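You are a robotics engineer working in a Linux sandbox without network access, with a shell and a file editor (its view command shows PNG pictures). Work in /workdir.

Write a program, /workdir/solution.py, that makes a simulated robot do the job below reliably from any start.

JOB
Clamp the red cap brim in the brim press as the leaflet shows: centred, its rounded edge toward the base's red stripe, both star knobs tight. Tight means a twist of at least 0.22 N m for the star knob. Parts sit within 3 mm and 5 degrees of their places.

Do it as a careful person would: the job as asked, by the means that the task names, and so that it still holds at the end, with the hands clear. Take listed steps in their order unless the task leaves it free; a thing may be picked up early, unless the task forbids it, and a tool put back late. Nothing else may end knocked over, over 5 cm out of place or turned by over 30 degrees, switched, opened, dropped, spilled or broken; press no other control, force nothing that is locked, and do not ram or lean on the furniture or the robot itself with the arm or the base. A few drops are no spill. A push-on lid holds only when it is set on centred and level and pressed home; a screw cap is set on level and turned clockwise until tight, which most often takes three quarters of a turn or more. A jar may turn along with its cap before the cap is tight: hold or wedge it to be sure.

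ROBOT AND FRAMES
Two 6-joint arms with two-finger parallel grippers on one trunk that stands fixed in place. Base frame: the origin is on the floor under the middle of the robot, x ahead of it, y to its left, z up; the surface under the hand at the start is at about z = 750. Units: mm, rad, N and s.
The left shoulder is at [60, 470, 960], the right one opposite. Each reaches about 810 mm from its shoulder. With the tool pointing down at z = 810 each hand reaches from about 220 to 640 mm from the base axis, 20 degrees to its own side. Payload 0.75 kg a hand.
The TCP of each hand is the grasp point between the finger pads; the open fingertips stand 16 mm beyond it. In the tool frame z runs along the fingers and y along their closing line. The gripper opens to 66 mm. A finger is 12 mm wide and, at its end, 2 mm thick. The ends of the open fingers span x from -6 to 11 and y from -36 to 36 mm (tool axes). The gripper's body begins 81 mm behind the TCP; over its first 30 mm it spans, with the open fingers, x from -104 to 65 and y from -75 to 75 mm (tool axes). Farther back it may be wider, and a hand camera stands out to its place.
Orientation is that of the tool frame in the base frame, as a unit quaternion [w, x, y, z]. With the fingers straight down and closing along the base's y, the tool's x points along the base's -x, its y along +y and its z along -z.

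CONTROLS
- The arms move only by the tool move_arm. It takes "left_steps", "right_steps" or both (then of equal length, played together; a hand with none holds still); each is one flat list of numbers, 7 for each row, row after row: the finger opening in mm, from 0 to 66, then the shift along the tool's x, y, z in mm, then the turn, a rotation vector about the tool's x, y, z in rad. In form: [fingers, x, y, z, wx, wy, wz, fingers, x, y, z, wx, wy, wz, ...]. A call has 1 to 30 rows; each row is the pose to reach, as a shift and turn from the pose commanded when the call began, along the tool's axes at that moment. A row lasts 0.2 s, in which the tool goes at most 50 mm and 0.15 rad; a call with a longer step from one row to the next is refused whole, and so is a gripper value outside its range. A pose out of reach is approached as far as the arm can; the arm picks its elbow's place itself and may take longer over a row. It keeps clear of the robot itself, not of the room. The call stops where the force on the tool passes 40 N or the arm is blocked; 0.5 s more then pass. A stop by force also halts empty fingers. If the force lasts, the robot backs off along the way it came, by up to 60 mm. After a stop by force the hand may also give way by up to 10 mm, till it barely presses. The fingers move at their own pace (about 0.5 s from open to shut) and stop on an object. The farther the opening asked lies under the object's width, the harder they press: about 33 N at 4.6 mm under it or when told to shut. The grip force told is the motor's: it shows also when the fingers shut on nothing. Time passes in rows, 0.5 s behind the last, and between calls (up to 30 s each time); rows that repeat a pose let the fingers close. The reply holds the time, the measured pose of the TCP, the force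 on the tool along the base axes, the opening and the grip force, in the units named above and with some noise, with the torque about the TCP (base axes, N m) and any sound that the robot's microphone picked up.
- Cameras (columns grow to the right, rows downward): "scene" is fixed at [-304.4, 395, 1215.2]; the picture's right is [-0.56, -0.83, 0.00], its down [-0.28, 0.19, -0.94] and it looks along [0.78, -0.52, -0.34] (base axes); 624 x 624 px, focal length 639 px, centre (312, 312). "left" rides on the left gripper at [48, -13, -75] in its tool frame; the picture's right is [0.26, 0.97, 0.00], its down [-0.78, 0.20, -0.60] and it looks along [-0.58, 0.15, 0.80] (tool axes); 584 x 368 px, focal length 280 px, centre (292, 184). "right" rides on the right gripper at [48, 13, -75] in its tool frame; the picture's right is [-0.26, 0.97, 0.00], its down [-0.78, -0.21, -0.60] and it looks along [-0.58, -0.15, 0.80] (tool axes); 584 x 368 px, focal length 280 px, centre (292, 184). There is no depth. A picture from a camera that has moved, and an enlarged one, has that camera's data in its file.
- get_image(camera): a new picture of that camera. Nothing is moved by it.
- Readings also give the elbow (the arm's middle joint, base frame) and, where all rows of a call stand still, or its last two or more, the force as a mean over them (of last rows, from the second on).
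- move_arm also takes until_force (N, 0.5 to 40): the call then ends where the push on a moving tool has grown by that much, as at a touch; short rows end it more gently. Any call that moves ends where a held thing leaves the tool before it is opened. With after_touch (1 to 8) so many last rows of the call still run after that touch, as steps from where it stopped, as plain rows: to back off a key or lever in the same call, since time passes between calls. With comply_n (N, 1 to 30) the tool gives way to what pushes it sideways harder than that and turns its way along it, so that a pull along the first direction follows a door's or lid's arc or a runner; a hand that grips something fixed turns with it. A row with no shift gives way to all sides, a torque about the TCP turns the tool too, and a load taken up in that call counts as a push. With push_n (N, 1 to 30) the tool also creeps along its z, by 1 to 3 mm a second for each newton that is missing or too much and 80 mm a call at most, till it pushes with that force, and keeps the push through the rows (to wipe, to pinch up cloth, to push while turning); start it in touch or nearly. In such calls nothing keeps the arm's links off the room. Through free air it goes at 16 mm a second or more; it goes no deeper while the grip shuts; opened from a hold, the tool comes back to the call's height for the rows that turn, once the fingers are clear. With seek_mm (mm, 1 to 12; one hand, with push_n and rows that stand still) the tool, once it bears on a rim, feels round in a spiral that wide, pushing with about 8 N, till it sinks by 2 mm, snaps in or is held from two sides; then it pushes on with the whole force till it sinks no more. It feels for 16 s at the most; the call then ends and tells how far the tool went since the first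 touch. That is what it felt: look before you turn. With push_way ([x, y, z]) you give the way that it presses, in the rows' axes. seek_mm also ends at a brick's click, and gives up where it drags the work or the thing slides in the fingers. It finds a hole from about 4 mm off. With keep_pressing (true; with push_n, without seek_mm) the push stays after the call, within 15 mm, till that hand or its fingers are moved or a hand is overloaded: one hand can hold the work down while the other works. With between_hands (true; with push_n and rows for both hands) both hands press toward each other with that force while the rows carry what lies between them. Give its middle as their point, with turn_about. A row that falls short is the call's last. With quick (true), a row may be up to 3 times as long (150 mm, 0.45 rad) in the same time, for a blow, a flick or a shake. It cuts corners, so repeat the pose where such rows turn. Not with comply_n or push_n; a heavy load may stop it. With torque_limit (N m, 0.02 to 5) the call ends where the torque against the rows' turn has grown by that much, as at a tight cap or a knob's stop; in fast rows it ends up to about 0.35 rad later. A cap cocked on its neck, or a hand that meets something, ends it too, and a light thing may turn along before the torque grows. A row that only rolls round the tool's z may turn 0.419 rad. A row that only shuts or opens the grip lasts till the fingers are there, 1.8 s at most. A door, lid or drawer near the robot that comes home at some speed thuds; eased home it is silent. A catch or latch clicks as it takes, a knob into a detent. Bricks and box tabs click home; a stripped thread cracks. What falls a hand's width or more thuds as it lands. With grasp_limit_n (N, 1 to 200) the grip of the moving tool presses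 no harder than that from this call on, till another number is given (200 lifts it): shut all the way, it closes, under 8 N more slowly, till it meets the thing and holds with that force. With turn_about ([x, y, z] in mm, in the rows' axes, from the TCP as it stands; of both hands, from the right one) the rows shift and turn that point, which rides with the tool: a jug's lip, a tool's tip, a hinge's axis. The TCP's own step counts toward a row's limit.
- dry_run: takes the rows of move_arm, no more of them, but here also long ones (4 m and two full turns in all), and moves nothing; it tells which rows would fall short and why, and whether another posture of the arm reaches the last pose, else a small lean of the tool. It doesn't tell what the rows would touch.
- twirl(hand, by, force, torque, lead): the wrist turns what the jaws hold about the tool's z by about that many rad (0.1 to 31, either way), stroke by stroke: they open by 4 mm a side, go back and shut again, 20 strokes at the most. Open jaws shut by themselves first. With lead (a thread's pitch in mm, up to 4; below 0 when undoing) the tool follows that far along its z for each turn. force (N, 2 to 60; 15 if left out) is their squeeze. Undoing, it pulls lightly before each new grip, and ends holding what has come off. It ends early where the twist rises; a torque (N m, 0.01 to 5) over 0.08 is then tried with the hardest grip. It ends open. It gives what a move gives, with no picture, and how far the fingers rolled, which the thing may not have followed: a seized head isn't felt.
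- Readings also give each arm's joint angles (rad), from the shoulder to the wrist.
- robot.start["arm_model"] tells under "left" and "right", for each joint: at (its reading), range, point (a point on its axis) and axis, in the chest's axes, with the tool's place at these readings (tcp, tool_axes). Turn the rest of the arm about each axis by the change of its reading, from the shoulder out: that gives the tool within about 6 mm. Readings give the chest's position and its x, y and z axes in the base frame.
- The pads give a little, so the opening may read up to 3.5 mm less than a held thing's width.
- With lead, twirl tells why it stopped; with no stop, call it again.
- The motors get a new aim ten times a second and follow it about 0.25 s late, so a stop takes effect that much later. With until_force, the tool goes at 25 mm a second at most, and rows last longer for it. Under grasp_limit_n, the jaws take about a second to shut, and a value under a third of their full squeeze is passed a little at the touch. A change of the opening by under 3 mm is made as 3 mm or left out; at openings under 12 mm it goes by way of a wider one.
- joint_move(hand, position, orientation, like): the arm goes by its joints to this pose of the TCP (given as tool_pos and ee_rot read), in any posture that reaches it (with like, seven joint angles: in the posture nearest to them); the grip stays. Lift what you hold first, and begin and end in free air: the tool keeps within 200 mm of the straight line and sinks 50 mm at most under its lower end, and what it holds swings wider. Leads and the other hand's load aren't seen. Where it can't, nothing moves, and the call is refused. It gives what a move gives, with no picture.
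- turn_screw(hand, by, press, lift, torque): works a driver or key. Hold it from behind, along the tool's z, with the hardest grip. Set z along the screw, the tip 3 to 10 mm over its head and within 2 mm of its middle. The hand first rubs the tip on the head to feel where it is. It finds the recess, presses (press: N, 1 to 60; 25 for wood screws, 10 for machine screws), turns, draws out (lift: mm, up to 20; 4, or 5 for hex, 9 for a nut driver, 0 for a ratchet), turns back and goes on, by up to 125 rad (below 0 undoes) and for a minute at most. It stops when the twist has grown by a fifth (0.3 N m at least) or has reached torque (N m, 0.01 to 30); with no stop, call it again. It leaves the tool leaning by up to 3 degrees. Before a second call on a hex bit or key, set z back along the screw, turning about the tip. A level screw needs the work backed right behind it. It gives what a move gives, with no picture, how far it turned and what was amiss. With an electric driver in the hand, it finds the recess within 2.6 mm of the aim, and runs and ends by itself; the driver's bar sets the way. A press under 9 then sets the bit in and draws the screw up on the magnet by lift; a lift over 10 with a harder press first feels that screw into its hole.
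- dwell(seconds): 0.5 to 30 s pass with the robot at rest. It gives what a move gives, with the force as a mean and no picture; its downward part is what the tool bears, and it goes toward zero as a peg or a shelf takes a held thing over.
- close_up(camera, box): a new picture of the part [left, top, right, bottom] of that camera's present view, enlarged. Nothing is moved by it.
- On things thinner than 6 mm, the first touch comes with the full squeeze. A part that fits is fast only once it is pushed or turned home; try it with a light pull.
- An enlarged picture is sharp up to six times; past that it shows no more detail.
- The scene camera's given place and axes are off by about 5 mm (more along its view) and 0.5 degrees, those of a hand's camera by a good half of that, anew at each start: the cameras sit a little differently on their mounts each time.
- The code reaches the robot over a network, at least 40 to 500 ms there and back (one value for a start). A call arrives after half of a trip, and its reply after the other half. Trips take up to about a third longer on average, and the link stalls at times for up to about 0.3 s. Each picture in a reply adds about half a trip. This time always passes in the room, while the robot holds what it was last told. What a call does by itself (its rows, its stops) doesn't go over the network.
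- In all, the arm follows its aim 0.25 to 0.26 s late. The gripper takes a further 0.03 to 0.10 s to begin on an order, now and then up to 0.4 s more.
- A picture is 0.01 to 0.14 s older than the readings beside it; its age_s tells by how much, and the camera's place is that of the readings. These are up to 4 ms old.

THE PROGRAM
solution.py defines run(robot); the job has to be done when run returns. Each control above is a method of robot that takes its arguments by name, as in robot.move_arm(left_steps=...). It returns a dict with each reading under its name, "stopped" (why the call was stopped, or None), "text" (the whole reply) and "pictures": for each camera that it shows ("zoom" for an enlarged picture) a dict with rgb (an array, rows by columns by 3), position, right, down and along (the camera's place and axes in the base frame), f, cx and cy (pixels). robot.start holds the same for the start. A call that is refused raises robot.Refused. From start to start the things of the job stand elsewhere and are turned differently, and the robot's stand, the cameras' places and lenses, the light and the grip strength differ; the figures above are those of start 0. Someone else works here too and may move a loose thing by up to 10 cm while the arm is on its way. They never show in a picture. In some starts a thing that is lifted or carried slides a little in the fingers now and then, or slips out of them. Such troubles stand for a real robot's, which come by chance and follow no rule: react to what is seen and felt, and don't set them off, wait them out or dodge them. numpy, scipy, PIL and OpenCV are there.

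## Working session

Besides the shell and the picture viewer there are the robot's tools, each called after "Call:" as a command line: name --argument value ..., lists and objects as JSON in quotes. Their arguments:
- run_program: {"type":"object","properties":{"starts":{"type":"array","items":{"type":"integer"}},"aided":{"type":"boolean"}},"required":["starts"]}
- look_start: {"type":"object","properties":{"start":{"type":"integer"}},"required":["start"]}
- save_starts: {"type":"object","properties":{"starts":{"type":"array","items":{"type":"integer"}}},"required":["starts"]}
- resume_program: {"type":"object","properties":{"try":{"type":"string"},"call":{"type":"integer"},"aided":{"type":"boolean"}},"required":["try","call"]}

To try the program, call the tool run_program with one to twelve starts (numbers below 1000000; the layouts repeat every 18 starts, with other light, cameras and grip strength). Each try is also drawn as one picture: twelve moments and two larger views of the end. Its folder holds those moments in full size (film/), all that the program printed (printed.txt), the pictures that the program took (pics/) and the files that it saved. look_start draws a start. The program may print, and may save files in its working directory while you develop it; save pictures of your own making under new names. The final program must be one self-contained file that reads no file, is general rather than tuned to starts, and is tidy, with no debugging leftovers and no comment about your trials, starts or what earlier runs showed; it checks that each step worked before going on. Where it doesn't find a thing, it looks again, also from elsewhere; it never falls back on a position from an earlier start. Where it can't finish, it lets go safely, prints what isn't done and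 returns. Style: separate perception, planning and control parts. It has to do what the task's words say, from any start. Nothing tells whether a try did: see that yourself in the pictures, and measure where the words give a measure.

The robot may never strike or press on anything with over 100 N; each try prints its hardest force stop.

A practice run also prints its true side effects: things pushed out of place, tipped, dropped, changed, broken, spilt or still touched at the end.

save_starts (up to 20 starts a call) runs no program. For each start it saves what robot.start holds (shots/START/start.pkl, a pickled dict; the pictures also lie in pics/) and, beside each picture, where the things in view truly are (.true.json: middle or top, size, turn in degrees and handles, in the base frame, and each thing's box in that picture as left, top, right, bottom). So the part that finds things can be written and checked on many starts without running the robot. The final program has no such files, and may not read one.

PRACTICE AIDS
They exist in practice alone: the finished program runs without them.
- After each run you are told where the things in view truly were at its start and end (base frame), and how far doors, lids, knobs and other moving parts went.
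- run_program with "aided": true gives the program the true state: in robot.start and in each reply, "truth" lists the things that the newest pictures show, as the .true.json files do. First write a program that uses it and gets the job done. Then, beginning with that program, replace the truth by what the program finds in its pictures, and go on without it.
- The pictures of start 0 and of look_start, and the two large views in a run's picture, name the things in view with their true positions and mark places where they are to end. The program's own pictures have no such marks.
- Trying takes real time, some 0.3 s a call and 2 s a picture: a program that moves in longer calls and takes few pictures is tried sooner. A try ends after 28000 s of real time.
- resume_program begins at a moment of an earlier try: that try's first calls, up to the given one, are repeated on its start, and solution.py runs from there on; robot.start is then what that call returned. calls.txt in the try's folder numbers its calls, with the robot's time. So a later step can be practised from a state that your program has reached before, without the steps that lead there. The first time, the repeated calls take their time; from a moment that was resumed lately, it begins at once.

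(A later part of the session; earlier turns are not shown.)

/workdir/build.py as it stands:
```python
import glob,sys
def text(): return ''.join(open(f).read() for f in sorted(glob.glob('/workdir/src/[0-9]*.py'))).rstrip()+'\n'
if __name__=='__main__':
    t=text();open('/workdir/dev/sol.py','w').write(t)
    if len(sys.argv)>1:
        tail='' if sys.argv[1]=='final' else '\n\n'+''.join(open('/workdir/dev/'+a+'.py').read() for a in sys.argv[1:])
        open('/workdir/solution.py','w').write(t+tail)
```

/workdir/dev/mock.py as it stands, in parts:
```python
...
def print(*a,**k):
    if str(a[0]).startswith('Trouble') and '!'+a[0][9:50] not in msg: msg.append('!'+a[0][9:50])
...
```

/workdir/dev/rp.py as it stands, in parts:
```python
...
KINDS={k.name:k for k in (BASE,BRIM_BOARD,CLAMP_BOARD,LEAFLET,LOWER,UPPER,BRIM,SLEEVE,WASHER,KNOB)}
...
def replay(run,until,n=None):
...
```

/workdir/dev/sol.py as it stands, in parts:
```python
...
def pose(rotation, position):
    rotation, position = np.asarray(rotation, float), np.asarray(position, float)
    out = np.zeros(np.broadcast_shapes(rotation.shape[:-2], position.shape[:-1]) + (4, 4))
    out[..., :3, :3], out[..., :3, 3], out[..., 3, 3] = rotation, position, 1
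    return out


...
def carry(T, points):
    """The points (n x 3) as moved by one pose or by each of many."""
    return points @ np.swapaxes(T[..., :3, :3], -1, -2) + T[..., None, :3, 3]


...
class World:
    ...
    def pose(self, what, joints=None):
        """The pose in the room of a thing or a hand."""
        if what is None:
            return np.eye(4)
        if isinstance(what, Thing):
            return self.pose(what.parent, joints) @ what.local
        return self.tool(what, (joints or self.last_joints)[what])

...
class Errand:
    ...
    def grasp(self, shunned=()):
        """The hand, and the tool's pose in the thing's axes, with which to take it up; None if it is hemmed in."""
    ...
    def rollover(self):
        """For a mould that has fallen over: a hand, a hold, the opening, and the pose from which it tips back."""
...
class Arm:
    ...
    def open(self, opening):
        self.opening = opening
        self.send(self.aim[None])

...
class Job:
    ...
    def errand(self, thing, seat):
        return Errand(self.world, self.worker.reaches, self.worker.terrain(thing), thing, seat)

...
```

```bash
cd /workdir && cat src/00_head.py src/25_kinds.py src/20_shapes.py; cat dev/x_job.py dev/rp.py
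```

```text
"""Clamp the cap brim in the brim press.

The order is the leaflet's: lower mould, brim, two sleeves, upper mould, two washers, two knobs.

  Geometry    rigid motions, the arms' kinematics and the shapes of the things
  Perception  finds the things in the hand cameras' pictures and calibrates the arms on them
  Planning    chooses grasps, regrasps, camera poses, paths and a place for the base
  Control     moves the arms, closes the loop on the readings, grips and screws
  Job         the steps, each one checked before the next

Units are mm, rad and N. A pose is a 4 x 4 matrix. A twist is a shift and a rotation vector.
"""
import itertools
from contextlib import suppress
from dataclasses import dataclass, field, replace
from functools import cached_property

import cv2
import numpy as np
from scipy import ndimage
from scipy.spatial.transform import Rotation

HANDS = ("left", "right")
TABLE = 750.0
STAND_FRONT, STAND_TOP = 178.0, 835.0   # of the bench that carries the arms
X, Y, Z = np.eye(3)


class Trouble(Exception):
    """A step did not work out; the message says what was seen or felt."""


class Stopped(Trouble):
    """A move ended early."""


class Lost(Trouble):
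    """A thing is not where it was thought to be."""

    def __init__(self, thing):
        super().__init__(f"the {thing.kind.name} is not where it should be")
        self.thing = thing


WHOLE, HALF, QUARTER = 2 * np.pi, np.pi, np.pi / 2
WIDE_OPEN = 66.0


@dataclass(eq=False)
class Grip:
    """How a kind of thing is held: across its y, at a station on its z, the tool tilted about its y."""
    width: float
    opening: float                       # of the fingers on their way to it
    force: float
    station: float
    depths: dict                         # how far beyond the TCP the station may lie: what that costs
    most_tilt: int                       # degrees
    spins: int                           # the turns about its z that make no difference
    reversible: bool = False             # upside down makes no difference either
    weight: float = 0.0
    bother: float = 3.0                  # what it costs to put it down and take it up again

    @cached_property
    def holds(self):
        """The tool's poses in the thing's axes, and the cost of each."""
        tilts = np.radians(np.arange(-self.most_tilt, self.most_tilt + 1, 7.5))
        yaw, tilt, depth = (a.ravel() for a in np.meshgrid((0, HALF)[:1 + self.spins % 2], tilts, list(self.depths)))
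        poses = shift(z=self.station) @ tool_down(yaw, tilt) @ shift(-3.0 * (depth > 8), 0, -depth)
        return poses, np.array([self.depths[value] for value in depth])


def everywhere(points):
    return np.ones(len(points), bool)


@dataclass(eq=False)
class Kind:
    """What is known of a kind of thing before it is seen."""
    name: str
    mesh: Mesh
    coats: tuple                         # (materials, the points of the surface that show them)
    rests: tuple = ((0.0, WHOLE),)       # (roll about x, the turn after which it looks the same)
    lifts: tuple = (0.0,)                # heights above a board at which holders offer it
    round: bool = False                  # turns freely about its own z
    plain: object = everywhere           # tells where the mesh's edges show plainly in pictures
    leans: bool = False                  # may lie aslant over the edge of a board
    holders: tuple = ()                  # (half x, half y, top, x, y) of the posts that stand on it
    sure_score: float = 0.66             # with which a candidate is believed at once
    grip: Grip = None

    @cached_property
    def colours(self):
        return tuple(name for colours, _ in self.coats for name in colours)

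    @property
    def small(self):
        return self.mesh.radius < 50

    @cached_property
    def surface(self):
        return self.mesh.scatter(400)

    @cached_property
    def cloud(self):
        """Points about 2 mm apart on the thing and its holders."""
        meshes = [self.mesh] + [Mesh(block(a, b, 0, top, x, y)) for a, b, top, x, y in self.holders]
        return np.vstack([mesh.scatter(int(mesh.areas.sum() / 3))[0] for mesh in meshes])

    @cached_property
    def twins(self):
        """The motions after which the thing is as good as before."""
        spins = turn_z(np.arange(self.grip.spins) * WHOLE / self.grip.spins)
        flip = shift(z=2 * self.mesh.middle[2]) @ turn_x(HALF)
        return np.vstack([spins, flip @ spins]) if self.grip.reversible else spins

    def middle_at(self, T):
        return carry(T, self.mesh.middle[None])[..., 0, :]

    def resting(self, roll, yaw, x, y, floor):
        """The pose with the middle over (x, y) and the lowest point at the height `floor`."""
        rolled = turn_x(roll) @ shift(*-self.mesh.middle)
        return shift(x, y, floor - carry(rolled, self.mesh.vertices)[:, 2].min()) @ turn_z(yaw) @ rolled


def all_over(*colours):
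    return ((colours, everywhere),)


def plain_on_base(points):
    """The stripe outshines the plate's edge beside it, and the rails' tops outshine their feet."""
    x, y, z = points.T
    return (y > -41) & ((np.abs(x) > 90) | (np.abs(y) > 30) | (z > PLATE_TOP + 4))


BASE = Kind("press base", base_mesh(),
            ((("steel", "black"), lambda p: (p[:, 1] > -30) & (p[:, 2] < PLATE_TOP + 0.05)),
             (("stripe",), lambda p: (np.abs(p[:, 1] + 36) < 3) & (p[:, 2] > PLATE_TOP + 0.05))),
            plain=plain_on_base, sure_score=0.5)
BRIM_BOARD = Kind("brim board", Mesh(block(130, 85, 0, BOARD_TOP)), all_over("board", "mould", "brim"),
                  ((0, HALF),), holders=((18, 45, 50, 55, 0),))
CLAMP_BOARD = Kind("clamp board", Mesh(block(145, 85, 0, BOARD_TOP)), all_over("board", "mould"), ((0, HALF),),
                   holders=tuple((3, 3, 23, x, y) for x in (-20, 70) for y in (5, 60)))
LEAFLET = Kind("leaflet", Mesh(stack((0, -210, 210, -96, -94), (265, -210, 210, 37, 39))), all_over("white"))
LOWER = Kind("lower mould", lower_mould_mesh(), all_over("mould"), ((0, HALF), (QUARTER, WHOLE), (HALF, HALF)),
             leans=True, grip=Grip(46, WIDE_OPEN, 200, 34, {0: 0}, 45, 2, weight=1.6, bother=5))
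UPPER = Kind("upper mould", upper_mould_mesh(), all_over("mould"), ((0, HALF), (QUARTER, WHOLE), (HALF, HALF)),
             plain=lambda p: (np.abs(p[:, 0]) > 77) | (np.abs(p[:, 2] - BAR_BOTTOM) > 0.6),
             leans=True, grip=Grip(40, 60, 200, 36, {9: 0}, 37.5, 2, weight=1.2, bother=9))
BRIM = Kind("brim", brim_mesh(), all_over("brim"), ((0, WHOLE), (HALF, WHOLE)), lifts=(0, 11), leans=True,
            grip=Grip(58, WIDE_OPEN, 5, 36.5, {9: 0}, 45, 1, bother=7))
SLEEVE = Kind("sleeve", Mesh(hollow=[tube(10, 4.4, SLEEVE_LENGTH, 0.5, 1)]), all_over("white", "zinc"),
              ((0, 0), (QUARTER, HALF)), round=True, grip=Grip(20, 40, 200, 44, {5: 0, 11: 0.5}, 135, 24, True))
WASHER = Kind("washer", Mesh(hollow=[tube(12, 4.35, WASHER_THICKNESS, 0.5, 0.5)]), all_over("white", "zinc"),
              ((0, 0), (0.55, WHOLE)), lifts=(0, 10), round=True, leans=True,
              grip=Grip(24, 42, 200, 1.5, {12: 0, 15: 2}, 45, 24, True, bother=7))
KNOB = Kind("star knob", knob_mesh(),
            ((("black", "steel"), lambda p: p[:, 2] > 9.6), (("brass",), lambda p: p[:, 2] < 9.4)),
            ((0, WHOLE / 6), (1.0, WHOLE), (QUARTER, WHOLE), (HALF, WHOLE / 6)),
            grip=Grip(35, 56, 200, 18, {6: 0, 11: 0.7, 15: 2}, 180, 24, bother=2))
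RIGID = (BASE, LOWER, UPPER)             # the long parts, which move as one once they are put together
FINGERS = {side: Kind("finger", finger_mesh(side, FINGER_TIP), all_over("black"), plain=lambda p: p[:, 2] > -28)
           for side in (1, -1)}
FINGER_HULLS = {side: finger_mesh(side, FINGER_TIP + FINGER_ROOT, 0.7) for side in (1, -1)}
STAND = Mesh(block(300, 650, STAND_TOP - 40, STAND_TOP, x=STAND_FRONT - 310))
GRIPPER_BODY = Mesh(stack((-81, -104, 65, -75, 75), (-200, -60, 40, -75, 75)))

# ======================================================================================
# Geometry: the shapes of the things (origin under the middle, long side along x)
# ======================================================================================

class Mesh:
    """A solid made of lofts. A loft is a stack of outlines; a hollow one closes on itself."""

    def __init__(self, *lofts, hollow=()):
        vertices, faces = [], []
        for outlines, looped in [(a, False) for a in lofts] + [(a, True) for a in hollow]:
            outlines = np.asarray(outlines, float)
            index = np.arange(outlines[..., 0].size).reshape(outlines.shape[:2])
            a, d = (index, np.roll(index, -1, 0)) if looped else (index[:-1], index[1:])
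            b, c = np.roll(a, -1, 1), np.roll(d, -1, 1)
            corners = [(a, b, c), (a, c, d)]
            if not looped:
                first, last = index[0], index[-1]
                corners += [(first[0], first[2:], first[1:-1]), (last[0], last[1:-1], last[2:])]
            triangles = np.vstack([np.stack(np.broadcast_arrays(*three), -1).reshape(-1, 3)
                                   for three in corners])
            points = outlines.reshape(-1, 3)
            if np.linalg.det(points[triangles] - points.mean(0)).sum() < 0:
                triangles = triangles[:, ::-1]
            faces.append(triangles + sum(map(len, vertices)))
            vertices.append(points)
        self.vertices, self.faces = np.vstack(vertices), np.vstack(faces)
        self.middle = (self.vertices.min(0) + self.vertices.max(0)) / 2
        self.radius = norm(self.vertices - self.middle).max()
        a, b, c = np.moveaxis(self.vertices[self.faces], 1, 0)
        self.areas, self.normals = norm(np.cross(b - a, c - a)) / 2, unit(np.cross(b - a, c - a))
        sides = np.sort(self.faces[:, [0, 1, 1, 2, 2, 0]].reshape(-1, 2), 1)
        order = np.lexsort(sides.T)
        pairs = (order // 3).reshape(-1, 2)
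        bend = (self.normals[pairs[:, 0]] * self.normals[pairs[:, 1]]).sum(1)
        bent = bend < 0.99999
        self.edges, self.edge_faces = sides[order[::2]][bent], pairs[bent]
        self.creased = bend[bent] < 0.8

    def scatter(self, count):
        """Points spread evenly over the surface, and the normals there."""
        steps = np.arange(count) + 0.5
        face = np.searchsorted(np.cumsum(self.areas), steps / count * self.areas.sum())
        u, v = np.sqrt(steps * 0.7548777 % 1)[:, None], (steps * 0.5698403 % 1)[:, None]
        a, b, c = np.moveaxis(self.vertices[self.faces[face]], 1, 0)
        return a + u * (b - a) + u * v * (c - b), self.normals[face]


def stack(*levels):
    """A loft of rectangles, each given as (z, x from, x to, y from, y to)."""
    return [[(a, c, z), (b, c, z), (b, d, z), (a, d, z)] for z, a, b, c, d in levels]


def block(half_x, half_y, bottom, top, x=0.0, y=0.0):
    return stack(*[(z, x - half_x, x + half_x, y - half_y, y + half_y) for z in (bottom, top)])


def ribbon(x, half_y, bottom, top):
    """A loft along x of upright rectangles."""
    x, y, bottom, top = np.broadcast_arrays(x, half_y, bottom, top)
    return np.stack([np.c_[x, -y, bottom], np.c_[x, y, bottom], np.c_[x, y, top], np.c_[x, -y, top]], 1)


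def lathe(profile, sides=32, x=0.0, y=0.0):
    """A turned loft from (radius, z) pairs; a third number is the height of six lobes."""
    angle = np.arange(sides) * 2 * np.pi / sides
    rings = [(radius + sum(lobes) * np.cos(6 * angle), z) for radius, z, *lobes in profile]
    return [np.c_[x + r * np.cos(angle), y + r * np.sin(angle), np.full(sides, z)] for r, z in rings]


def tube(outer, inner, height, outer_chamfer, inner_chamfer):
    a, b = outer_chamfer, inner_chamfer
    return lathe([(outer - a, 0), (outer, a), (outer, height - a), (outer - a, height),
                  (inner + b, height), (inner, height - b), (inner, b), (inner + b, 0)])


PLATE_TOP, STUD_X, STUD_TOP = 14.0, 112.0, 93.0
BAR_BOTTOM, BAR_TOP = 29.0, 43.0
SLEEVE_LENGTH, WASHER_THICKNESS, KNOB_HEIGHT = 54.0, 3.0, 26.0
BOARD_TOP, PITCH = 8.0, 1.25


def base_mesh():
    lofts = [block(135, 42, 0, PLATE_TOP), block(130, 4.5, PLATE_TOP, PLATE_TOP + 0.1, y=-36)]
    for side in (-1, 1):
        lofts += [lathe([(3.8, PLATE_TOP), (3.9, STUD_TOP - 1), (2.9, STUD_TOP)], 20, x=side * STUD_X),
                  block(50, 1.9, PLATE_TOP, PLATE_TOP + 4.5, y=side * 26.8),
                  block(1.9, 16, PLATE_TOP, PLATE_TOP + 4.5, x=side * 83.5)]
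    return Mesh(*lofts)


def lower_mould_mesh():
    x = 95 * np.sin(np.linspace(-1, 1, 25) * np.arcsin(79.6 / 95))
    return Mesh(ribbon(x, 23, 0, np.sqrt(95 ** 2 - x ** 2) - 45))


def upper_mould_mesh():
    x = np.linspace(-69.7, 69.7, 19)
    arch = np.r_[0, np.sqrt(98 ** 2 - x ** 2) - 68.9, 0]
    holes = [lathe([(4.7, BAR_TOP - 0.05), (4.7, BAR_TOP + 0.02)], 20, x=side * STUD_X) for side in (-1, 1)]
    return Mesh(block(130, 20, BAR_BOTTOM, BAR_TOP),
                ribbon(np.r_[-77.2, x, 77.2], 20.05, arch, BAR_BOTTOM + 0.5), *holes)


def brim_mesh():
    """A curved shell; the rounded edge is toward -y and the section at x = 0 is centred."""
    t = np.sin(np.linspace(-1, 1, 41) * np.pi / 2)
    angle = t * np.arcsin(76.2 / 97.7)
    front = 38.7 - 67.8 * np.maximum(1 - np.abs(t) ** 2.52, 0) ** (1 / 2.17)
    back = 29.2 + 9.8 * t ** 2

    def edge(y, radius):
        return np.c_[radius * np.sin(angle), y, radius * np.cos(angle) - 59.9]

    return Mesh(np.stack([edge(front, 95.3), edge(back, 95.3), edge(back, 97.7), edge(front, 97.7)], 1))


def knob_mesh():
    star = lathe([(9.9, 9.5), (17.35, 12.8, 1.5), (17.35, 22.8, 1.5), (16.2, 24, 1.4), (3, KNOB_HEIGHT)], 48)
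    return Mesh(star, hollow=[lathe([(9.4, 0), (9.9, 0.5), (9.9, 9.5), (4.3, 9.5), (4.3, 1), (5.3, 0)], 24)])


def finger_mesh(side, levels, margin=0.0):
    """One finger in the tool's axes with the gripper shut."""
    return Mesh(stack(*[(z + margin * (z > 0), a - margin, b + margin, side * (c - margin), side * (d + margin))
                        for z, a, b, c, d in levels]))


FINGER_TIP = [(16, -1.8, 8.2, -0.1, 1.5), (-36, -20, 18.4, 4.9, 25)]
FINGER_ROOT = [(-36.1, -21, 19, 5, 27), (-42, -27, 23.5, 5.5, 27), (-52, -32, 26, 6.5, 27), (-82, -32, 26, 9, 27)]

import os as _os, traceback as _tb, sys as _sys
_KINDS={k.name:k for k in (BASE,BRIM_BOARD,CLAMP_BOARD,LEAFLET,LOWER,UPPER,BRIM,SLEEVE,WASHER,KNOB)}
_trace=open('trace.txt','w');_R=[None];_T0=_time.time()
def tr(*a): print('[%d %.0fs]'%(len(_R[0].log)-1+_R[0].base,_R[0].clock()),*a,file=_trace,flush=True)
def _clock(s): return next((e[2]['clock'] for e in s.log[::-1] if 'clock' in e[2]),0)
Log.clock=_clock;Log.base=0
_print=print
def print(*a,**k):
    if 'file' in k: return _print(*a,**k)
    tr('PRINT',*a)
    if not str(a[0]).startswith('  '): _print(str(len(_R[0].log)-1+_R[0].base),*[str(x)[:150] for x in a])
class _P(_pickle.Pickler):
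    def persistent_id(s,o):
        if isinstance(o,Kind): return o.name if o.name in _KINDS else 'finger'
        if isinstance(o,Log): return 'robot'
        if isinstance(o,type) and globals().get(o.__name__) is o and o.__module__==Job.__module__: return 'cls:'+o.__name__
        if isinstance(o,View) and not getattr(o,'blank',False): return 'view'
class _U(_pickle.Unpickler):
    def persistent_load(s,i): return _R[0] if i=='robot' else globals()[i[4:]] if i[:4]=='cls:' else _KINDS.get(i)
def _ck(job,name):
    for v in job.worker.blanks.values(): v.blank=True;v.maps={}
    _P(open('ck_%d_%s.pkl'%(len(_R[0].log)-1+_R[0].base,name),'wb')).dump(job)
def _overlay(eyes,v):
    im=np.clip(v.rgb*1.3,0,255).astype('uint8')
    for t in eyes.world.things:
        T=eyes.world.pose(t,v.joints)
        if not v.may_show(t.kind.mesh,inv(eyes.world.camera(v))@T) or t.kind is LEAFLET: continue
        o=Outline(t.kind,T,eyes.sight(v,t),500);ok=v.is_free(o.pixels)
        for (x,y),r in zip(o.pixels[ok]+.5,o.rim[ok]): im[int(y),int(x)]=(0,255,0) if r else (0,255,255)
    return im
_dig,_mea,_look=Eyes.digest,Eyes.measure,Eyes.look;_fits=[]
def _measure(s,v,t,*a,**k):
    f=_mea(s,v,t,*a,**k)
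    if f.points>=20: _fits.append('%s%d'%(t.kind.name.split()[0][:4] if t.kind not in(BRIM_BOARD,CLAMP_BOARD) else 'B',100*f.match))
    return f
def _lk(s,c):
    v=_look(s,c);v.n=len(_R[0].log)-1+_R[0].base;return v
def _digest(s,v,*a,**k):
    _fits.clear();out=_dig(s,v,*a,**k);tr('see',v.camera,v.n,*_fits)
    im=_overlay(s,v);cv2.putText(im,str(v.n),(4,16),0,.55,(255,255,0));cv2.imwrite('obs_%d.jpg'%v.n,im[...,::-1],[1,93]);return out
Eyes.digest,Eyes.measure,Eyes.look=_digest,_measure,_lk
_cand=Eyes.candidates
def _candidates(s,k,v,a,n,*b,**kw):
    C=_cand(s,k,v,a,n,*b,**kw);tr('cand',k.name,*['%d@%s'%(100*c[0],k.middle_at(c[1]).round().astype(int).tolist()) for c in C[:n+1]]);return C
Eyes.candidates=_candidates
_fol=Arm.follow
def _follow(s,path,*a,**k):
    _fol(s,path,*a,**k);g=s.world.tool(s.hand,path[-1]);t=s.tool
    tr('  at',s.hand,t[:3,3].round(1),'miss',(t-g)[:3,3].round(1),'tilt %.0f'%np.degrees(np.arccos(-t[2,2])),'F',s.reading('ft_force'),'op',s.reading('opening'))
Arm.follow=_follow
def _wrap(cls,n):
    f=getattr(cls,n)
    def g(s,*a,**k):
        tr(n.upper(),*[x.kind.name if isinstance(x,(Thing,Seat)) else x if isinstance(x,(str,float,int)) else np.round(x).tolist() if np.size(x)<4 else '' for x in a if not isinstance(x,Kind)])
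        if cls is Job and n in('fill','place_base','finish'): _ck(s,n+(a[0].kind.name.split()[0] if a else ''))
        return f(s,*a,**k)
    setattr(cls,n,g)
for _c,_n in((Job,'fill place_base check_brim inspect'),(Worker,'take set_down let_go drag tighten refind centre draw_clear'),(Arm,'')):
    for _m in _n.split():
        if hasattr(_c,_m): _wrap(_c,_m)
np.set_printoptions(suppress=True,linewidth=200)
def run(robot):
    robot=_R[0]=Log(robot)
    try:
        if 'scene' not in robot.start['pictures'] or robot.start.get('clock',0)>1:
            f=min(open('/workdir/dev/resume.txt').read().split(),key=lambda f:abs(_U(open(f,'rb')).load().worker.link.reply['clock']-robot.start['clock']));robot.base=int(f.split('ck_')[1].split('_')[0]);job=_U(open(f,'rb')).load();job.worker.link.reply=dict(job.worker.link.reply,**{k:v for k,v in robot.start.items() if k!='pictures'})
            Job.survey=lambda s:None;job.worker.link.arms=job.worker.arms
            if 'place_base' not in f: Job.place_base=lambda s:None
        else: job=Job(robot)
        try: job.work()
        except Trouble as e: print('Giving up:',e)
        job.leave();print('undone',[s.kind.name for s in job.seats if not s.done])
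    except Exception:
        t=_tb.format_exc();tr(t);_print(t[-130:])
    finally:
        tr('END real %.0f'%(_time.time()-_T0));robot.save()
"""replay(run, until): the job as it stood when call `until` was about to be made (logged replies, from the last checkpoint)"""
from dv import *
import sol
KINDS={k.name:k for k in (BASE,BRIM_BOARD,CLAMP_BOARD,LEAFLET,LOWER,UPPER,BRIM,SLEEVE,WASHER,KNOB)}
class Halt(BaseException): pass
class Replay:
    class Refused(Exception): pass
    def __init__(s,log,i,until): s.log,s.i,s.until=log,i,until;s.start=s.reply(0)
    def reply(s,i):
        r=dict(s.log[i][2]);r['pictures']={c:dict(p,rgb=rgb(p)) for c,p in r['pictures'].items()};return r
    def __getattr__(s,n):
        def f(**k):
            s.i+=1
            if s.i>=s.until or s.i>=len(s.log): raise Halt
            if s.log[s.i][0]!=n: print('DIVERGED at',s.i,n,s.log[s.i][0]);raise Halt
            if 'refused' in s.log[s.i][2]: raise s.Refused(s.log[s.i][2]['refused'])
            return s.reply(s.i)
        return f
_look=Eyes.look
def look(s,c):
    v=_look(s,c);v.n=s.link.robot.i;VIEWS[v.n]=v;return v
Eyes.look=look;VIEWS={}
def checkpoint(run,n,until=10**6):
    run=glob.glob('/workdir/runs/'+run)[0];log=load(run)
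    cks={int(f.split('ck_')[1].split('_')[0]):f for f in sorted(glob.glob(run+'/ck_*'),reverse=True)};k=max([k for k in cks if k<=n],default=0)
    robot=Replay(log,k,until)
    if not k: return Job(robot),''
    class U(pickle.Unpickler):
        def persistent_load(s,i): return robot if i=='robot' else getattr(sol,i[4:]) if i[:4]=='cls:' else KINDS.get(i)
    return U(open(cks[k],'rb')).load(),cks[k]
def replay(run,until,n=None):
    job,f=checkpoint(run,until-1 if n is None else n,until)
    if f: job.survey=lambda:None
    if f and 'place_base' not in f:
        first=[True];pb=job.place_base
        job.place_base=lambda:(first.pop() if first else pb())
    try: job.work()
    except (Halt,Trouble): pass
    return job
def fit_picture(eyes,v,t,scale=2):
    """matched rim points green, unmatched red"""
    f=eyes.measure(v,t);o=Outline(t.kind,f.pose,Sight(v,np.eye(4),eyes.sight(v,t).solids),700);o.keep(v.is_free(o.pixels));o.place(f.pose)
    slack=max(1,.25*np.median(o.scale));miss,clear=v.edges_near(o.pixels,o.normals,slack)
    im=cv2.resize((255*(v.rgb/np.quantile(v.rgb,.98)).clip(0,1)**.8).astype('uint8'),None,fx=scale,fy=scale,interpolation=cv2.INTER_CUBIC)
    for p,r,m,c in zip((o.pixels+.5)*scale,o.rim,miss,clear):
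        if r: cv2.circle(im,(int(p[0]),int(p[1])),1,(255,0,0) if c==0 else (0,255,0) if abs(m)<.9*slack else (255,255,0) if m>0 else (0,120,255),-1)
    print(t.kind.name,f.points,round(f.match,2),'faint',v.faint);return im
```

```bash
cd /workdir && cat src/10_geometry.py src/60_control.py; head -40 dev/log.py; cat dev/dv.py
```

```text
# ======================================================================================
# Geometry: rigid motions
# ======================================================================================

def rot(vector):
    """Rotation matrices of rotation vectors."""
    return Rotation.from_rotvec(np.array(vector, float)).as_matrix()


def rotvec(matrix):
    """Rotation vectors of rotation matrices."""
    return Rotation.from_matrix(np.array(matrix)).as_rotvec()


def axis_turn(axis, angle):
    """Poses turned by these angles about coordinate axis 0, 1 or 2."""
    angle = np.asarray(angle, float)
    i, j = (axis + 1) % 3, (axis + 2) % 3
    out = np.zeros(angle.shape + (4, 4))
    out[..., axis, axis] = out[..., 3, 3] = 1
    out[..., i, i] = out[..., j, j] = np.cos(angle)
    out[..., j, i] = np.sin(angle)
    out[..., i, j] = -out[..., j, i]
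    return out


def turn_x(angle):
    return axis_turn(0, angle)


def turn_y(angle):
    return axis_turn(1, angle)


def turn_z(angle):
    return axis_turn(2, angle)


def pose(rotation, position):
    rotation, position = np.asarray(rotation, float), np.asarray(position, float)
    out = np.zeros(np.broadcast_shapes(rotation.shape[:-2], position.shape[:-1]) + (4, 4))
    out[..., :3, :3], out[..., :3, 3], out[..., 3, 3] = rotation, position, 1
    return out


def shift(x=0.0, y=0.0, z=0.0):
    return pose(np.eye(3), np.stack(np.broadcast_arrays(x, y, z), -1))


def inv(T):
    back = np.swapaxes(T[..., :3, :3], -1, -2)
    return pose(back, -(back @ T[..., :3, 3:])[..., 0])


def carry(T, points):
    """The points (n x 3) as moved by one pose or by each of many."""
    return points @ np.swapaxes(T[..., :3, :3], -1, -2) + T[..., None, :3, 3]


def nudge(twist):
    twist = np.asarray(twist, float)
    return pose(rot(twist[..., 3:]), twist[..., :3])


def offset(A, B):
    """The twist, in A's axes, that takes pose A to pose B."""
    step = inv(A) @ B
    return np.concatenate([step[..., :3, 3], rotvec(step[..., :3, :3])], -1)


def adjoint(T):
    """Maps a twist in T's own axes to one in its parent's."""
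    out = np.kron(np.eye(2), T[:3, :3])
    out[:3, 3:] = np.cross(T[:3, 3], T[:3, :3].T).T
    return out


def square_up(matrix):
    """The rotation nearest to a matrix of rounded numbers."""
    u, _, vt = np.linalg.svd(np.asarray(matrix, float))
    return u @ vt


def norm(vectors):
    return np.linalg.norm(vectors, axis=-1)


def unit(vectors):
    vectors = np.asarray(vectors, float)
    return vectors / np.maximum(norm(vectors), 1e-9)[..., None]


def wrap(angle):
    return (angle + np.pi) % (2 * np.pi) - np.pi


def heading(vector):
    return np.arctan2(vector[..., 1], vector[..., 0])


def tool_down(yaw, lean=0.0):
    """The tool pointing down, its camera facing the heading `yaw`, its fingers leant that way."""
    return turn_z(yaw) @ turn_y(np.pi - np.asarray(lean))


# ======================================================================================
# Geometry: the arms as their motors read them
# ======================================================================================

class Kinematics:
    """Waist, shoulder, elbow and a spherical wrist; all angles are zero with the arm upright."""

    JOINTS = [0, 1, 3, 4, 5, 6]

    def __init__(self, start, hand):
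        model = start["arm_model"][hand]
        points = np.array(model["point"])[self.JOINTS] + np.round(start["chest position"])
        tcp = model["tcp"] + np.round(start["chest position"])
        self.hand = hand
        self.shoulder = points[1]
        self.lengths = norm(np.diff([points[1], points[2], points[4], tcp], axis=0))
        side = np.sign(model["axis"][0][2])
        self.sign = np.array([side, 1, 1, side, 1, side])
        self.start_tool = pose(square_up(np.transpose(model["tool_axes"])), tcp)
        self.zero = self.solve(self.start_tool) - self.sign * np.array(model["at"])[self.JOINTS]
        self.zero[[0, 3, 4, 5]] = 0
        ends = np.array(model["range"])[self.JOINTS].T * self.sign + self.zero
        self.low, self.high = ends.min(0), ends.max(0)

    def links(self, q):
        """The frames after each joint, and last the tool."""
        q = np.moveaxis(np.asarray(q, float), -1, 0)
        upper, fore, hand = self.lengths
        steps = [shift(*self.shoulder) @ turn_z(q[0]), turn_y(q[1]), shift(z=upper) @ turn_y(q[2]),
                 shift(z=fore) @ turn_z(q[3]), turn_y(q[4]), turn_z(q[5]), shift(z=hand)]
        return list(itertools.accumulate(steps, np.matmul))

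    def tool(self, q):
        return self.links(q)[-1]

    def screws(self, q):
        """The joints' twists about the base frame's origin, one a column."""
        links = self.links(q)
        axes = np.array([link[:3, k] for link, k in zip(links, (2, 1, 1, 2, 1, 2))])
        return np.hstack([np.cross([link[:3, 3] for link in links[:6]], axes), axes]).T

    def solve(self, T):
        """Joint angles for tool poses, elbow up and wrist bent down; NaN beyond the reach."""
        upper, fore, hand = self.lengths
        wrist = T[..., :3, 3] - hand * T[..., :3, 2] - self.shoulder
        waist, span = heading(wrist), norm(wrist)
        with np.errstate(invalid="ignore"):
            elbow = np.arccos((span ** 2 - upper ** 2 - fore ** 2) / (2 * upper * fore))
        shoulder = (np.arctan2(norm(wrist[..., :2]), wrist[..., 2])
                    - np.arctan2(fore * np.sin(elbow), upper + fore * np.cos(elbow)))
        rest = turn_y(-shoulder - elbow) @ turn_z(-waist) @ T
        return np.stack([waist, shoulder, elbow, np.arctan2(rest[..., 1, 2], rest[..., 0, 2]),
                         np.arccos(np.clip(rest[..., 2, 2], -1, 1)),
                         np.arctan2(rest[..., 2, 1], -rest[..., 2, 0])], -1)

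    def loads(self, q):
        """The arm's weight about each joint, as a share of the most that joint bears."""
        links = self.links(q)
        at = [link[..., :3, 3] for link in links]
        masses = [(1, 0.8, (at[1] + at[2]) / 2), (2, 0.9, (at[2] + at[4]) / 2),
                  (5, 1.0, at[6] - 120 * links[6][..., :3, 2])]
        out = np.zeros(np.shape(q))
        for joint, axis, most in ((1, 1, 1000), (2, 1, 500), (3, 2, 100), (4, 1, 100)):
            moment = sum(mass * np.cross(place - at[joint], -Z)
                         for link, mass, place in masses if link >= joint)
            out[..., joint] = (moment * links[joint][..., :3, axis]).sum(-1) / most
        return out

    def read(self, reply):
        """Joint angles from a reply, sharpened by the finer reading of the tool's position."""
        q = self.sign * np.array(reply[self.hand + "_joint angles"])[self.JOINTS] + self.zero
        position = self.tool(q)[:3, 3]
        screws = self.screws(q)
        slope = screws[:3] + np.cross(screws[3:].T, position).T
        miss = reply[self.hand + "_tool_pos"] - position
        return q + slope.T @ np.linalg.solve(slope @ slope.T + 200 ** 2 * np.eye(3), miss)

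    def as_read(self, q):
        """Joint angles in the robot's own convention."""
        return np.insert((q - self.zero) * self.sign, 2, 0.0)



# ======================================================================================
# Control
# ======================================================================================

class Link:
    """The robot; passes each new reading on to the world's estimate."""

    def __init__(self, robot, world):
        self.robot, self.world, self.reply = robot, world, robot.start
        self.arms = {hand: Arm(self, hand) for hand in HANDS}

    def call(self, name, **arguments):
        try:
            reply = getattr(self.robot, name)(**arguments)
        except self.robot.Refused as refusal:
            raise Trouble(f"{name} was refused: {refusal}") from refusal
        if "left_opening" in reply:
            self.reply = reply
            self.world.follow({hand: arm.read(reply) for hand, arm in self.world.arms.items()})
        return reply


class Arm:
    """One arm. Its soft joints trail their commands, so each command leads by the expected lag.

    The lag has a part from the arm's weight and a part from friction, which opposes the motion.
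    """

    SAG = np.array([0, 0.023, 0.011, 0.004, 0.005, 0])
    FRICTION = np.array([0.0047, 0.005, 0.004, 0.002, 0.002, 0.005])
    FRICTION_BY_LOAD = np.array([0, 0.009, 0.003, 0, 0, 0])
    SMALLEST_STEP = np.array([0.0003, 0.001, 0.002, 0.001, 0.0005, 0.001])
    GIVE = np.array([0, 5.5, 6, 20, 20, 0]) * 1e-6   # rad for each N mm of a load

    def __init__(self, link, hand):
        self.link, self.world, self.hand = link, link.world, hand
        self.model = self.world.arms[hand]
        self.aim, self.in_step = None, False   # the commanded joint angles; whether they are known exactly
        self.opening, self.squeeze = WIDE_OPEN, 200

    @property
    def q(self):
        return self.world.last_joints[self.hand]

    @property
    def tool(self):
        return self.world.pose(self.hand)

    def reading(self, name):
        return self.link.reply[f"{self.hand}_{name}"]

    @property
    def held(self):
        return next((thing for thing in self.world.things if thing.parent == self.hand), None)

    @property
    def twist(self):
        """The torque against a clockwise turn of the tool, with the last joint's friction."""
        return -self.model.tool(self.q)[:3, 2] @ self.reading("wrist_torque")

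    def lag(self, q, way):
        loads = self.model.loads(q)
        lag = way * (self.FRICTION + self.FRICTION_BY_LOAD * np.abs(loads)) - self.SAG * loads
        if self.held:
            screws = self.model.screws(np.atleast_2d(q)[-1])
            levers = screws[2] + np.cross(screws[3:].T, self.model.tool(np.atleast_2d(q)[-1])[:3, 3])[:, 2]
            lag = lag + self.GIVE * levers * self.held.kind.grip.weight
        return lag

    def jump(self, q):
        """Go by the robot's own joint move, after which the commanded pose is known exactly."""
        T = self.model.tool(q)
        self.link.call("joint_move", hand=self.hand, position=T[:3, 3].tolist(),
                       orientation=np.roll(Rotation.from_matrix(T[:3, :3]).as_quat(), 1).tolist(),
                       like=self.model.as_read(q).tolist())
        self.aim, self.in_step = q, True

    def send(self, commands, **options):
        """Play commanded joint angles, one set a row."""
        for part in np.array_split(commands, -(-len(commands) // 30)):
            rows = offset(self.model.tool(self.aim), self.model.tool(part))
            steps = np.c_[np.full(len(rows), self.opening), rows].ravel().tolist()
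            reply = self.link.call("move_arm", **{self.hand + "_steps": steps}, grasp_limit_n=self.squeeze, **options)
            self.aim = part[-1]
            if any("out of reach" in name for name in reply):
                self.in_step = False
            if reply["stopped"]:
                for arm in self.link.arms.values():   # a stop resets the commands of both
                    arm.lose_step()
                raise Stopped(f"the {self.hand} arm was stopped: {reply['stopped']}")

    def paced(self, commands, speed):
        """Rows along a dense path of commands, easing in and out, at up to `speed` mm a row."""
        tools = self.model.tool(commands)
        steps = offset(tools[:-1], tools[1:])
        rows = np.maximum(norm(steps[:, :3]) / speed, norm(steps[:, 3:]) / min(0.006 * speed, 0.14))
        rows = np.r_[0, np.cumsum(rows + 1e-9)]
        count = np.arange(int(rows[-1]) + 3)
        ramp = np.cumsum(np.minimum(np.minimum(count, count[::-1]) + 0.5, 1.5))
        return np.transpose([np.interp(ramp / ramp[-1] * rows[-1], rows, joint) for joint in commands.T])

    def follow(self, path, speed=40.0):
        """Move through these joint readings, straight in the joints between them."""
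        corners = np.vstack([self.q, path])
        commands, way, lag = [self.aim[None]], np.zeros(6), self.aim - self.q
        for start, end in zip(corners, corners[1:]):
            way = np.where(np.abs(end - start) > self.SMALLEST_STEP, np.sign(end - start), way)
            dense = np.linspace(start, end, 2 + int(np.abs(end - start).max() / 0.02))
            commands.append(dense + np.where(way != 0, self.lag(dense, way), lag))
        self.send(self.paced(np.vstack(commands), speed))

    def lose_step(self):
        self.aim, self.in_step = self.q, False

    def pull_to(self, q, speed=12.0):
        """Move the command on to these joint readings, whether or not the tool can follow."""
        self.send(self.paced(np.linspace(self.aim, q + self.lag(q, 0), 9), speed))

    def relax(self):
        """Stop pulling or pressing on what the tool touches."""
        self.pull_to(self.q, 20)

    def float_through(self, path, **options):
        """Go through these joint readings, one a row, with a lead for the arm's weight alone."""
        self.send(path + self.lag(path, 0), **options)

    def open(self, opening):
        self.opening = opening
        self.send(self.aim[None])

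    def shut(self, force):
        self.opening, self.squeeze = 0.0, force
        self.send(np.tile(self.aim, (3, 1)))

    def roll(self, angle, step):
        """Turn the last joint alone, by about `step` a row."""
        angles = np.linspace(0, angle, 2 + int(abs(angle) / step))[1:]
        self.send(self.aim + np.outer(angles, np.eye(6)[5]))
import pickle as _pickle, time as _time
class Log:
    def __init__(s,robot):
        s.r=robot;s.start=robot.start;s.Refused=robot.Refused;s.log=[('start',{},s.strip(robot.start),None)];s.tag=None
    def strip(s,r):
        r=dict(r);r['pictures']={k:{a:b for a,b in p.items() if a!='rgb'} for k,p in r['pictures'].items()};return r
    def __getattr__(s,n):
        def f(**k):
            try: r=getattr(s.r,n)(**k)
            except s.Refused as e:
                s.log.append((n,k,{'refused':str(e),'pictures':{}},s.tag)); raise
            s.log.append((n,k,s.strip(r),s.tag)); return r
        return f
    def save(s): _pickle.dump(s.log,open('log.pkl','wb'))
"""dev helpers"""
from sol import *
import pickle,glob,json,os,sys,time
np.set_printoptions(precision=2,suppress=True,linewidth=220)
def load(run):
    run=run if run[0]=='/' else '/workdir/runs/'+run
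    log=pickle.load(open(run+'/log.pkl','rb'))
    fs=sorted([f for f in glob.glob(run+'/pics/*.png') if not f.split('/')[-1].startswith('000_')],key=lambda f:int(f.split('/')[-1].split('_')[0]))
    k=0
    for c,p in log[0][2]['pictures'].items(): p['file']=run+f'/pics/000_{c}.png'
    for e in log[1:]:
        for c,p in e[2]['pictures'].items(): p['file']=fs[k]; k+=1
    return log
def rgb(p): return cv2.imread(p['file'])[:,:,::-1].copy()
def save(ims,out='a',cols=2):
    h=max(i.shape[0] for i in ims);w=max(i.shape[1] for i in ims);M=np.zeros((h*((len(ims)+cols-1)//cols),w*cols,3),'uint8')
    for k,i in enumerate(ims): M[k//cols*h:k//cols*h+i.shape[0],k%cols*w:k%cols*w+i.shape[1]]=i
    cv2.imwrite(f'/workdir/v/{out}.png',M[:,:,::-1])
NAMES={'press base':BASE,'brim board':BRIM_BOARD,'clamp board':CLAMP_BOARD,'lower mould':LOWER,'upper mould':UPPER,'cap brim':BRIM,'stop sleeve':SLEEVE,'washer':WASHER,'star knob':KNOB,'brim press leaflet':LEAFLET}
SURVEYS=[f'009_start{i}' for i in range(18,27)]+[f'010_start{i}' for i in range(27,36)]
def truth_of(log):
    out=[]
    for e in log:
        for t in e[2].get('truth',[]):
            if 'yaw' in t and not any(o['name']==t['name'] and norm(np.subtract(o['centre'],t['centre']))<15 for o in out): out.append(t)
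    return out
def truth_pose(t):
    k=NAMES[t['name']];yaw=np.radians(t['yaw'])+{BRIM_BOARD:np.pi/2,CLAMP_BOARD:np.pi/2,KNOB:np.pi/6}.get(k,0)
    if t['tilt'] not in(0,180): return None
    return k.resting(np.radians(t['tilt']),yaw,*t['centre'][:2],t['foot_top_z'][0])
def views_of(log,eyes):
    last=log[0][2];out=[]
    for i,e in enumerate(log):
        r=e[2]
        if 'left_opening' in r: last=r
        if i and e[0] in('get_image','close_up'):
            p=list(r['pictures'].values())[0];v=eyes.view_of(e[1]['camera'],dict(p,rgb=rgb(p)),last);v.i=i;v.file=p['file'];out.append(v)
    return out
def overlay(eyes,v,scale=1,gain=1.5,things=None):
    im=cv2.resize(np.clip(v.rgb*gain,0,255).astype('uint8'),None,fx=scale,fy=scale,interpolation=cv2.INTER_CUBIC)
    for t in things or eyes.world.things:
        o=Outline(t.kind,eyes.world.pose(t,v.joints),eyes.sight(v,t),1500)
        ok=v.is_free(o.pixels)
        for (x,y),r in zip((o.pixels[ok]+.5)*scale,o.rim[ok]): im[int(y),int(x)]=(0,255,0) if r else (0,255,255)
    return im
```

```bash
cd /workdir && awk -F'[][ ]' '$2>=104 && $2<=135' runs/028_start115/trace.txt | cut -c1-170; ls runs/028_start115 | grep ck_; cat runs/028_start115/printed.txt | head -20
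```

```text
[105 235s]   at left [309.7  -7.9 919.1] miss [-0.3  0.4 -0.9] tilt 29 F [2.1, -5.3, -2.2] op 65.9
[106 235s] see left 101 B60 B0 star100 star68 wash45
[106 235s] see left 103 B47 B98 B100 uppe94 lowe96 slee94 wash94 wash54
[106 235s] see left 106 B55 star81
[106 235s] cand press base 86@[356, 35, 795] 56@[335, 78, 796]
[106 235s] see left 101 pres83 pres80 B100 slee80 star97 star82
[106 235s] see left 103 pres79 pres89 B96 B100 uppe100 lowe100 slee96 wash93 wash51
[106 235s] see left 106 pres88 pres87 B71 star80
[106 235s] FILL lower mould
[106 235s] PRINT    miss lower mould [-233.8  138.5   -5.5] [  0.4   0.1 -45.2]
[106 235s] TAKE lower mould left 
[107 246s]   at left [380.4 302.8 882.9] miss [ 1.2 -2.2 -0.3] tilt 1 F [6.0, -3.5, -1.7] op 65.9
[108 246s] see left 108 pres83 pres89 B97 B100 lowe98 brim100 star94 wash52
[109 249s]   at left [380.9 306.2 832.4] miss [ 1.   1.  -0.6] tilt 0 F [0.8, -0.8, 2.1] op 65.9
[110 249s] see left 110 pres64 pres72 B100 lowe98 brim100
[111 251s]   at left [380.2 304.5 792.1] miss [ 0.1 -0.8 -0.2] tilt 0 F [1.8, 0.1, 2.9] op 65.9
[113 254s]   at left [379.2 303.5 841.2] miss [-0.8 -0.7  0. ] tilt 0 F [-0.2, 1.6, -6.1] op 45.5
[114 254s] see left 114 pres76 pres77 B98 lowe96 brim94
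[114 254s] SET_DOWN lower mould lower mould
[115 257s] PRINT Trouble: the left arm was stopped: stopped in row 3 (left hand): the held thing left the tool; the commanded pose is now the measured one.
[118 261s]   at left [383.  298.8 946.2] miss [ 2.2 -1.3  6.2] tilt 1 F [-0.2, -0.3, -4.4] op 65.9
[118 261s] REFIND lower mould 
[120 265s]   at left [450.9 351.7 920.3] miss [0.9 0.9 0.2] tilt 14 F [0.7, -0.7, 3.1] op 65.9
[122 271s]   at left [311.5 230.8 918.3] miss [ 1.5 -0.1 -1.7] tilt 14 F [-5.3, 4.0, 0.1] op 65.9
[124 274s]   at left [379.6 289.8 919.7] miss [-0.4 -1.2 -0.3] tilt 29 F [5.8, -2.2, -1.4] op 65.9
[125 274s] see left 121 B88 brim100
[125 274s] see left 123 pres82 pres82 B61 brim99
[125 274s] see left 125 pres89 B86 brim98
[125 274s] cand lower mould 95@[432, 282, 782] 20@[350, 36, 788]
[125 274s] see left 121 B99 lowe97 brim100
[125 274s] see left 123 pres83 pres83 B62 lowe97 brim100
[125 274s] see left 125 pres89 B99 lowe96 brim100
[125 274s] PRINT    miss lower mould [-209.8  159.    17.3] [-83.7  39.6 -39.2]
[125 274s] PRINT Trouble: no hand can take hold of the lower mould.
[126 278s]   at left [378.  291.1 939.3] miss [-1.6  1.2 -0.7] tilt 28 F [0.0, -0.8, -4.8] op 65.9
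[128 281s]   at left [448.7 291.8 920.1] miss [-1.4  0.9  0.3] tilt 0 F [-7.2, 3.9, 0.1] op 65.9
[130 286s]   at left [380.8 231.2 920. ] miss [ 0.8  0.1 -0. ] tilt 17 F [6.0, -3.6, -1.2] op 65.9
[131 286s] see left 129 pres70 B94 lowe97 brim97
[131 286s] see left 131 pres85 pres83 leaf94 B96 lowe87 lowe88 brim98
[131 286s] PRINT    miss lower mould [-209.8  159.1   17.2] [-83.5  39.4 -39.4]
[131 286s] PRINT Trouble: no hand can take hold of the lower mould.
[132 289s]   at left [380.6 231.2 939.8] miss [-0.3 -0.2 -0.3] tilt 17 F [-0.4, 1.0, -5.4] op 65.9
[134 291s]   at left [380.8 229.8 920.3] miss [ 0.8 -1.4  0.2] tilt 17 F [0.7, 0.1, 3.0] op 65.9
ck_106_filllower.pkl
ck_39_place_base.pkl
115 Trouble: the left arm was stopped: stopped in row 3 (left hand): the held thing left the tool; the commanded pose is now the measured one.
125 Trouble: no hand can take hold of the lower mould.
131 Trouble: no hand can take hold of the lower mould.
137 Trouble: no hand can take hold of the lower mould.
137 Giving up: the lower mould would not go to its place
140 undone ['lower mould', 'brim', 'sleeve', 'sleeve', 'upper mould', 'washer', 'washer', 'star knob', 'star knob']
```

```bash
cd /workdir/dev && cat > t_roll.py <<'EOF'
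from rp import *
job=replay('028_start115',126)
lower=job.seats[0].thing
print(job.world.pose(lower))
t=time.time()
e=job.errand(lower,job.seats[0])
print(e.grasp())
hand,hold,opening,tipped=e.rollover()
print(hand,opening,time.time()-t);print(job.world.pose(lower)@hold);print(tipped);print(tipped@hold)
print(carry(tipped,LOWER.mesh.vertices).min(0))
EOF
OMP_NUM_THREADS=1 python t_roll.py 2>&1 | tail -32
```

```text
   miss lower mould [-233.8  138.5   -5.5] [  0.4   0.1 -45.2]
Trouble: the left arm was stopped: stopped in row 3 (left hand): the held thing left the tool; the commanded pose is now the measured one.
   miss lower mould [-209.8  159.    17.3] [-83.7  39.6 -39.2]
[[  0.42   0.     0.91 409.52]
 [  0.91  -0.    -0.42 292.75]
 [  0.     1.    -0.   781.64]
 [  0.     0.     0.     1.  ]]
None
left 66.0 1.0472545623779297
[[  0.42   0.91  -0.   430.93]
 [  0.91  -0.42   0.   279.28]
 [  0.    -0.    -1.   810.55]
 [  0.     0.     0.     1.  ]]
[[ -0.5   -0.79   0.35 551.16]
 [  0.87  -0.46   0.2  136.89]
 [  0.     0.41   0.91 760.4 ]
 [  0.     0.     0.     1.  ]]
[[ -0.5    0.35   0.79 538.58]
 [  0.87   0.2    0.46 126.17]
 [  0.     0.91  -0.41 795.06]
 [  0.     0.     0.     1.  ]]
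[493.18  57.46 751.  ]
```

```bash
cd /workdir/dev && cat > mkck.py <<'EOF'
"""mkck.py RUN N: checkpoint after call N"""
from rp import *
run,n=sys.argv[1],int(sys.argv[2])
job=replay(run,n+1)
for a in('survey','place_base'): job.__dict__.pop(a,None)
class P(pickle.Pickler):
    def persistent_id(s,o):
        if isinstance(o,Kind): return o.name if o.name in KINDS else 'finger'
        if isinstance(o,Replay): return 'robot'
        if isinstance(o,type) and getattr(sol,o.__name__,None) is o and o.__module__=='sol': return 'cls:'+o.__name__
        if isinstance(o,View) and not getattr(o,'blank',False): return 'view'
for v in job.worker.blanks.values(): v.blank=True;v.maps={}
os.makedirs('/workdir/dev/cks',exist_ok=True)
f=f'/workdir/dev/cks/ck_{n}_{run}.pkl';P(open(f,'wb')).dump(job);print(f)
EOF
OMP_NUM_THREADS=1 python mkck.py 028_start115 125 | tail -1 > resume.txt; cat resume.txt
sed -i "s/refind centre draw_clear'/refind centre draw_clear roll_over'/" x_job.py
cd /workdir && python build.py log x_job && sed -n 124,128p runs/028_start115/calls.txt | cut -c1-150
```

```text
/workdir/dev/cks/ck_125_028_start115.pkl
124 274.4 s move_arm
125 274.5 s get_image
126 278.0 s move_arm
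127 278.9 s joint_move
128 281.2 s move_arm
```

Call:
resume_program --try "028_start115" --call 125 --aided true

```text
start 115: the program ran to its end; ended at 1186 s after 435 calls; force stops 0; side effects: none; picture: runs/029_start115/film.png
truly, at the start (base frame, mm): press base middle [560.0, 68.0, 796.0], turned -115.0 degrees; lower mould middle [385.0, 303.0, 783.0], turned 70.0 degrees; cap brim middle [542.0, 322.0, 788.0], turned -92.0 degrees; upper mould middle [463.0, -248.0, 780.0], turned 1.0 degrees; stop sleeve middle [480.0, -161.0, 785.0], turned -14.0 degrees; washer middle [442.0, -128.0, 769.0], turned -89.0 degrees; stop sleeve middle [566.0, -192.0, 785.0], turned -143.0 degrees; washer middle [442.0, -183.0, 769.0], turned -89.0 degrees; star knob middle [272.0, -118.0, 763.0], turned 46.0 degrees; star knob middle [327.0, -184.0, 771.0], turned 130.0 degrees; brim board middle [482.0, 325.0, 777.0], turned -92.0 degrees; clamp board middle [463.0, -188.0, 761.0], turned -89.0 degrees
truly, at the end (base frame, mm): press base middle [357.0, 32.0, 796.0], turned -65.0 degrees; lower mould middle [357.0, 32.0, 789.0], turned 115.0 degrees; cap brim middle [361.0, 33.0, 798.0], turned -65.0 degrees; upper mould middle [358.0, 32.0, 810.0], turned 115.0 degrees; stop sleeve middle [310.0, 132.0, 791.0], turned -11.0 degrees; washer middle [309.0, 133.0, 833.0], turned -109.0 degrees; stop sleeve middle [406.0, -70.0, 791.0], turned -110.0 degrees; washer middle [405.0, -70.0, 833.0], turned -5.0 degrees; star knob middle [310.0, 133.0, 847.0], turned -77.0 degrees; star knob middle [405.0, -70.0, 847.0], turned 113.0 degrees; brim board middle [482.0, 325.0, 777.0], turned -92.0 degrees; box lid middle [613.0, 558.0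, 850.0], turned -88.0 degrees; cap brush middle [559.0, -378.0, 766.0], turned -62.0 degrees; lint roller roll middle [572.0, -557.0, 776.0], turned to 0.0 degrees (shut 0.0, open 360.0); baseball cap middle [644.0, 555.0, 824.0], its own corners [[515.0, 634.0, 788.0], [515.0, 491.0, 777.0], [723.0, 480.0, 810.0], [720.0, 616.0, 832.0]], 71% lying open; baseball cap middle [622.0, 564.0, 799.0], its own corners [[473.0, 630.0, 765.0], [483.0, 480.0, 763.0], [693.0, 488.0, 765.0], [750.0, 657.0, 812.0]], 68% lying open
truly, parts that move: lint roller roll turns from 0 (shut) to 360 (open) degrees: 0 at the start, 0 to 0 on the way, 0 at the end
560 undone []
```

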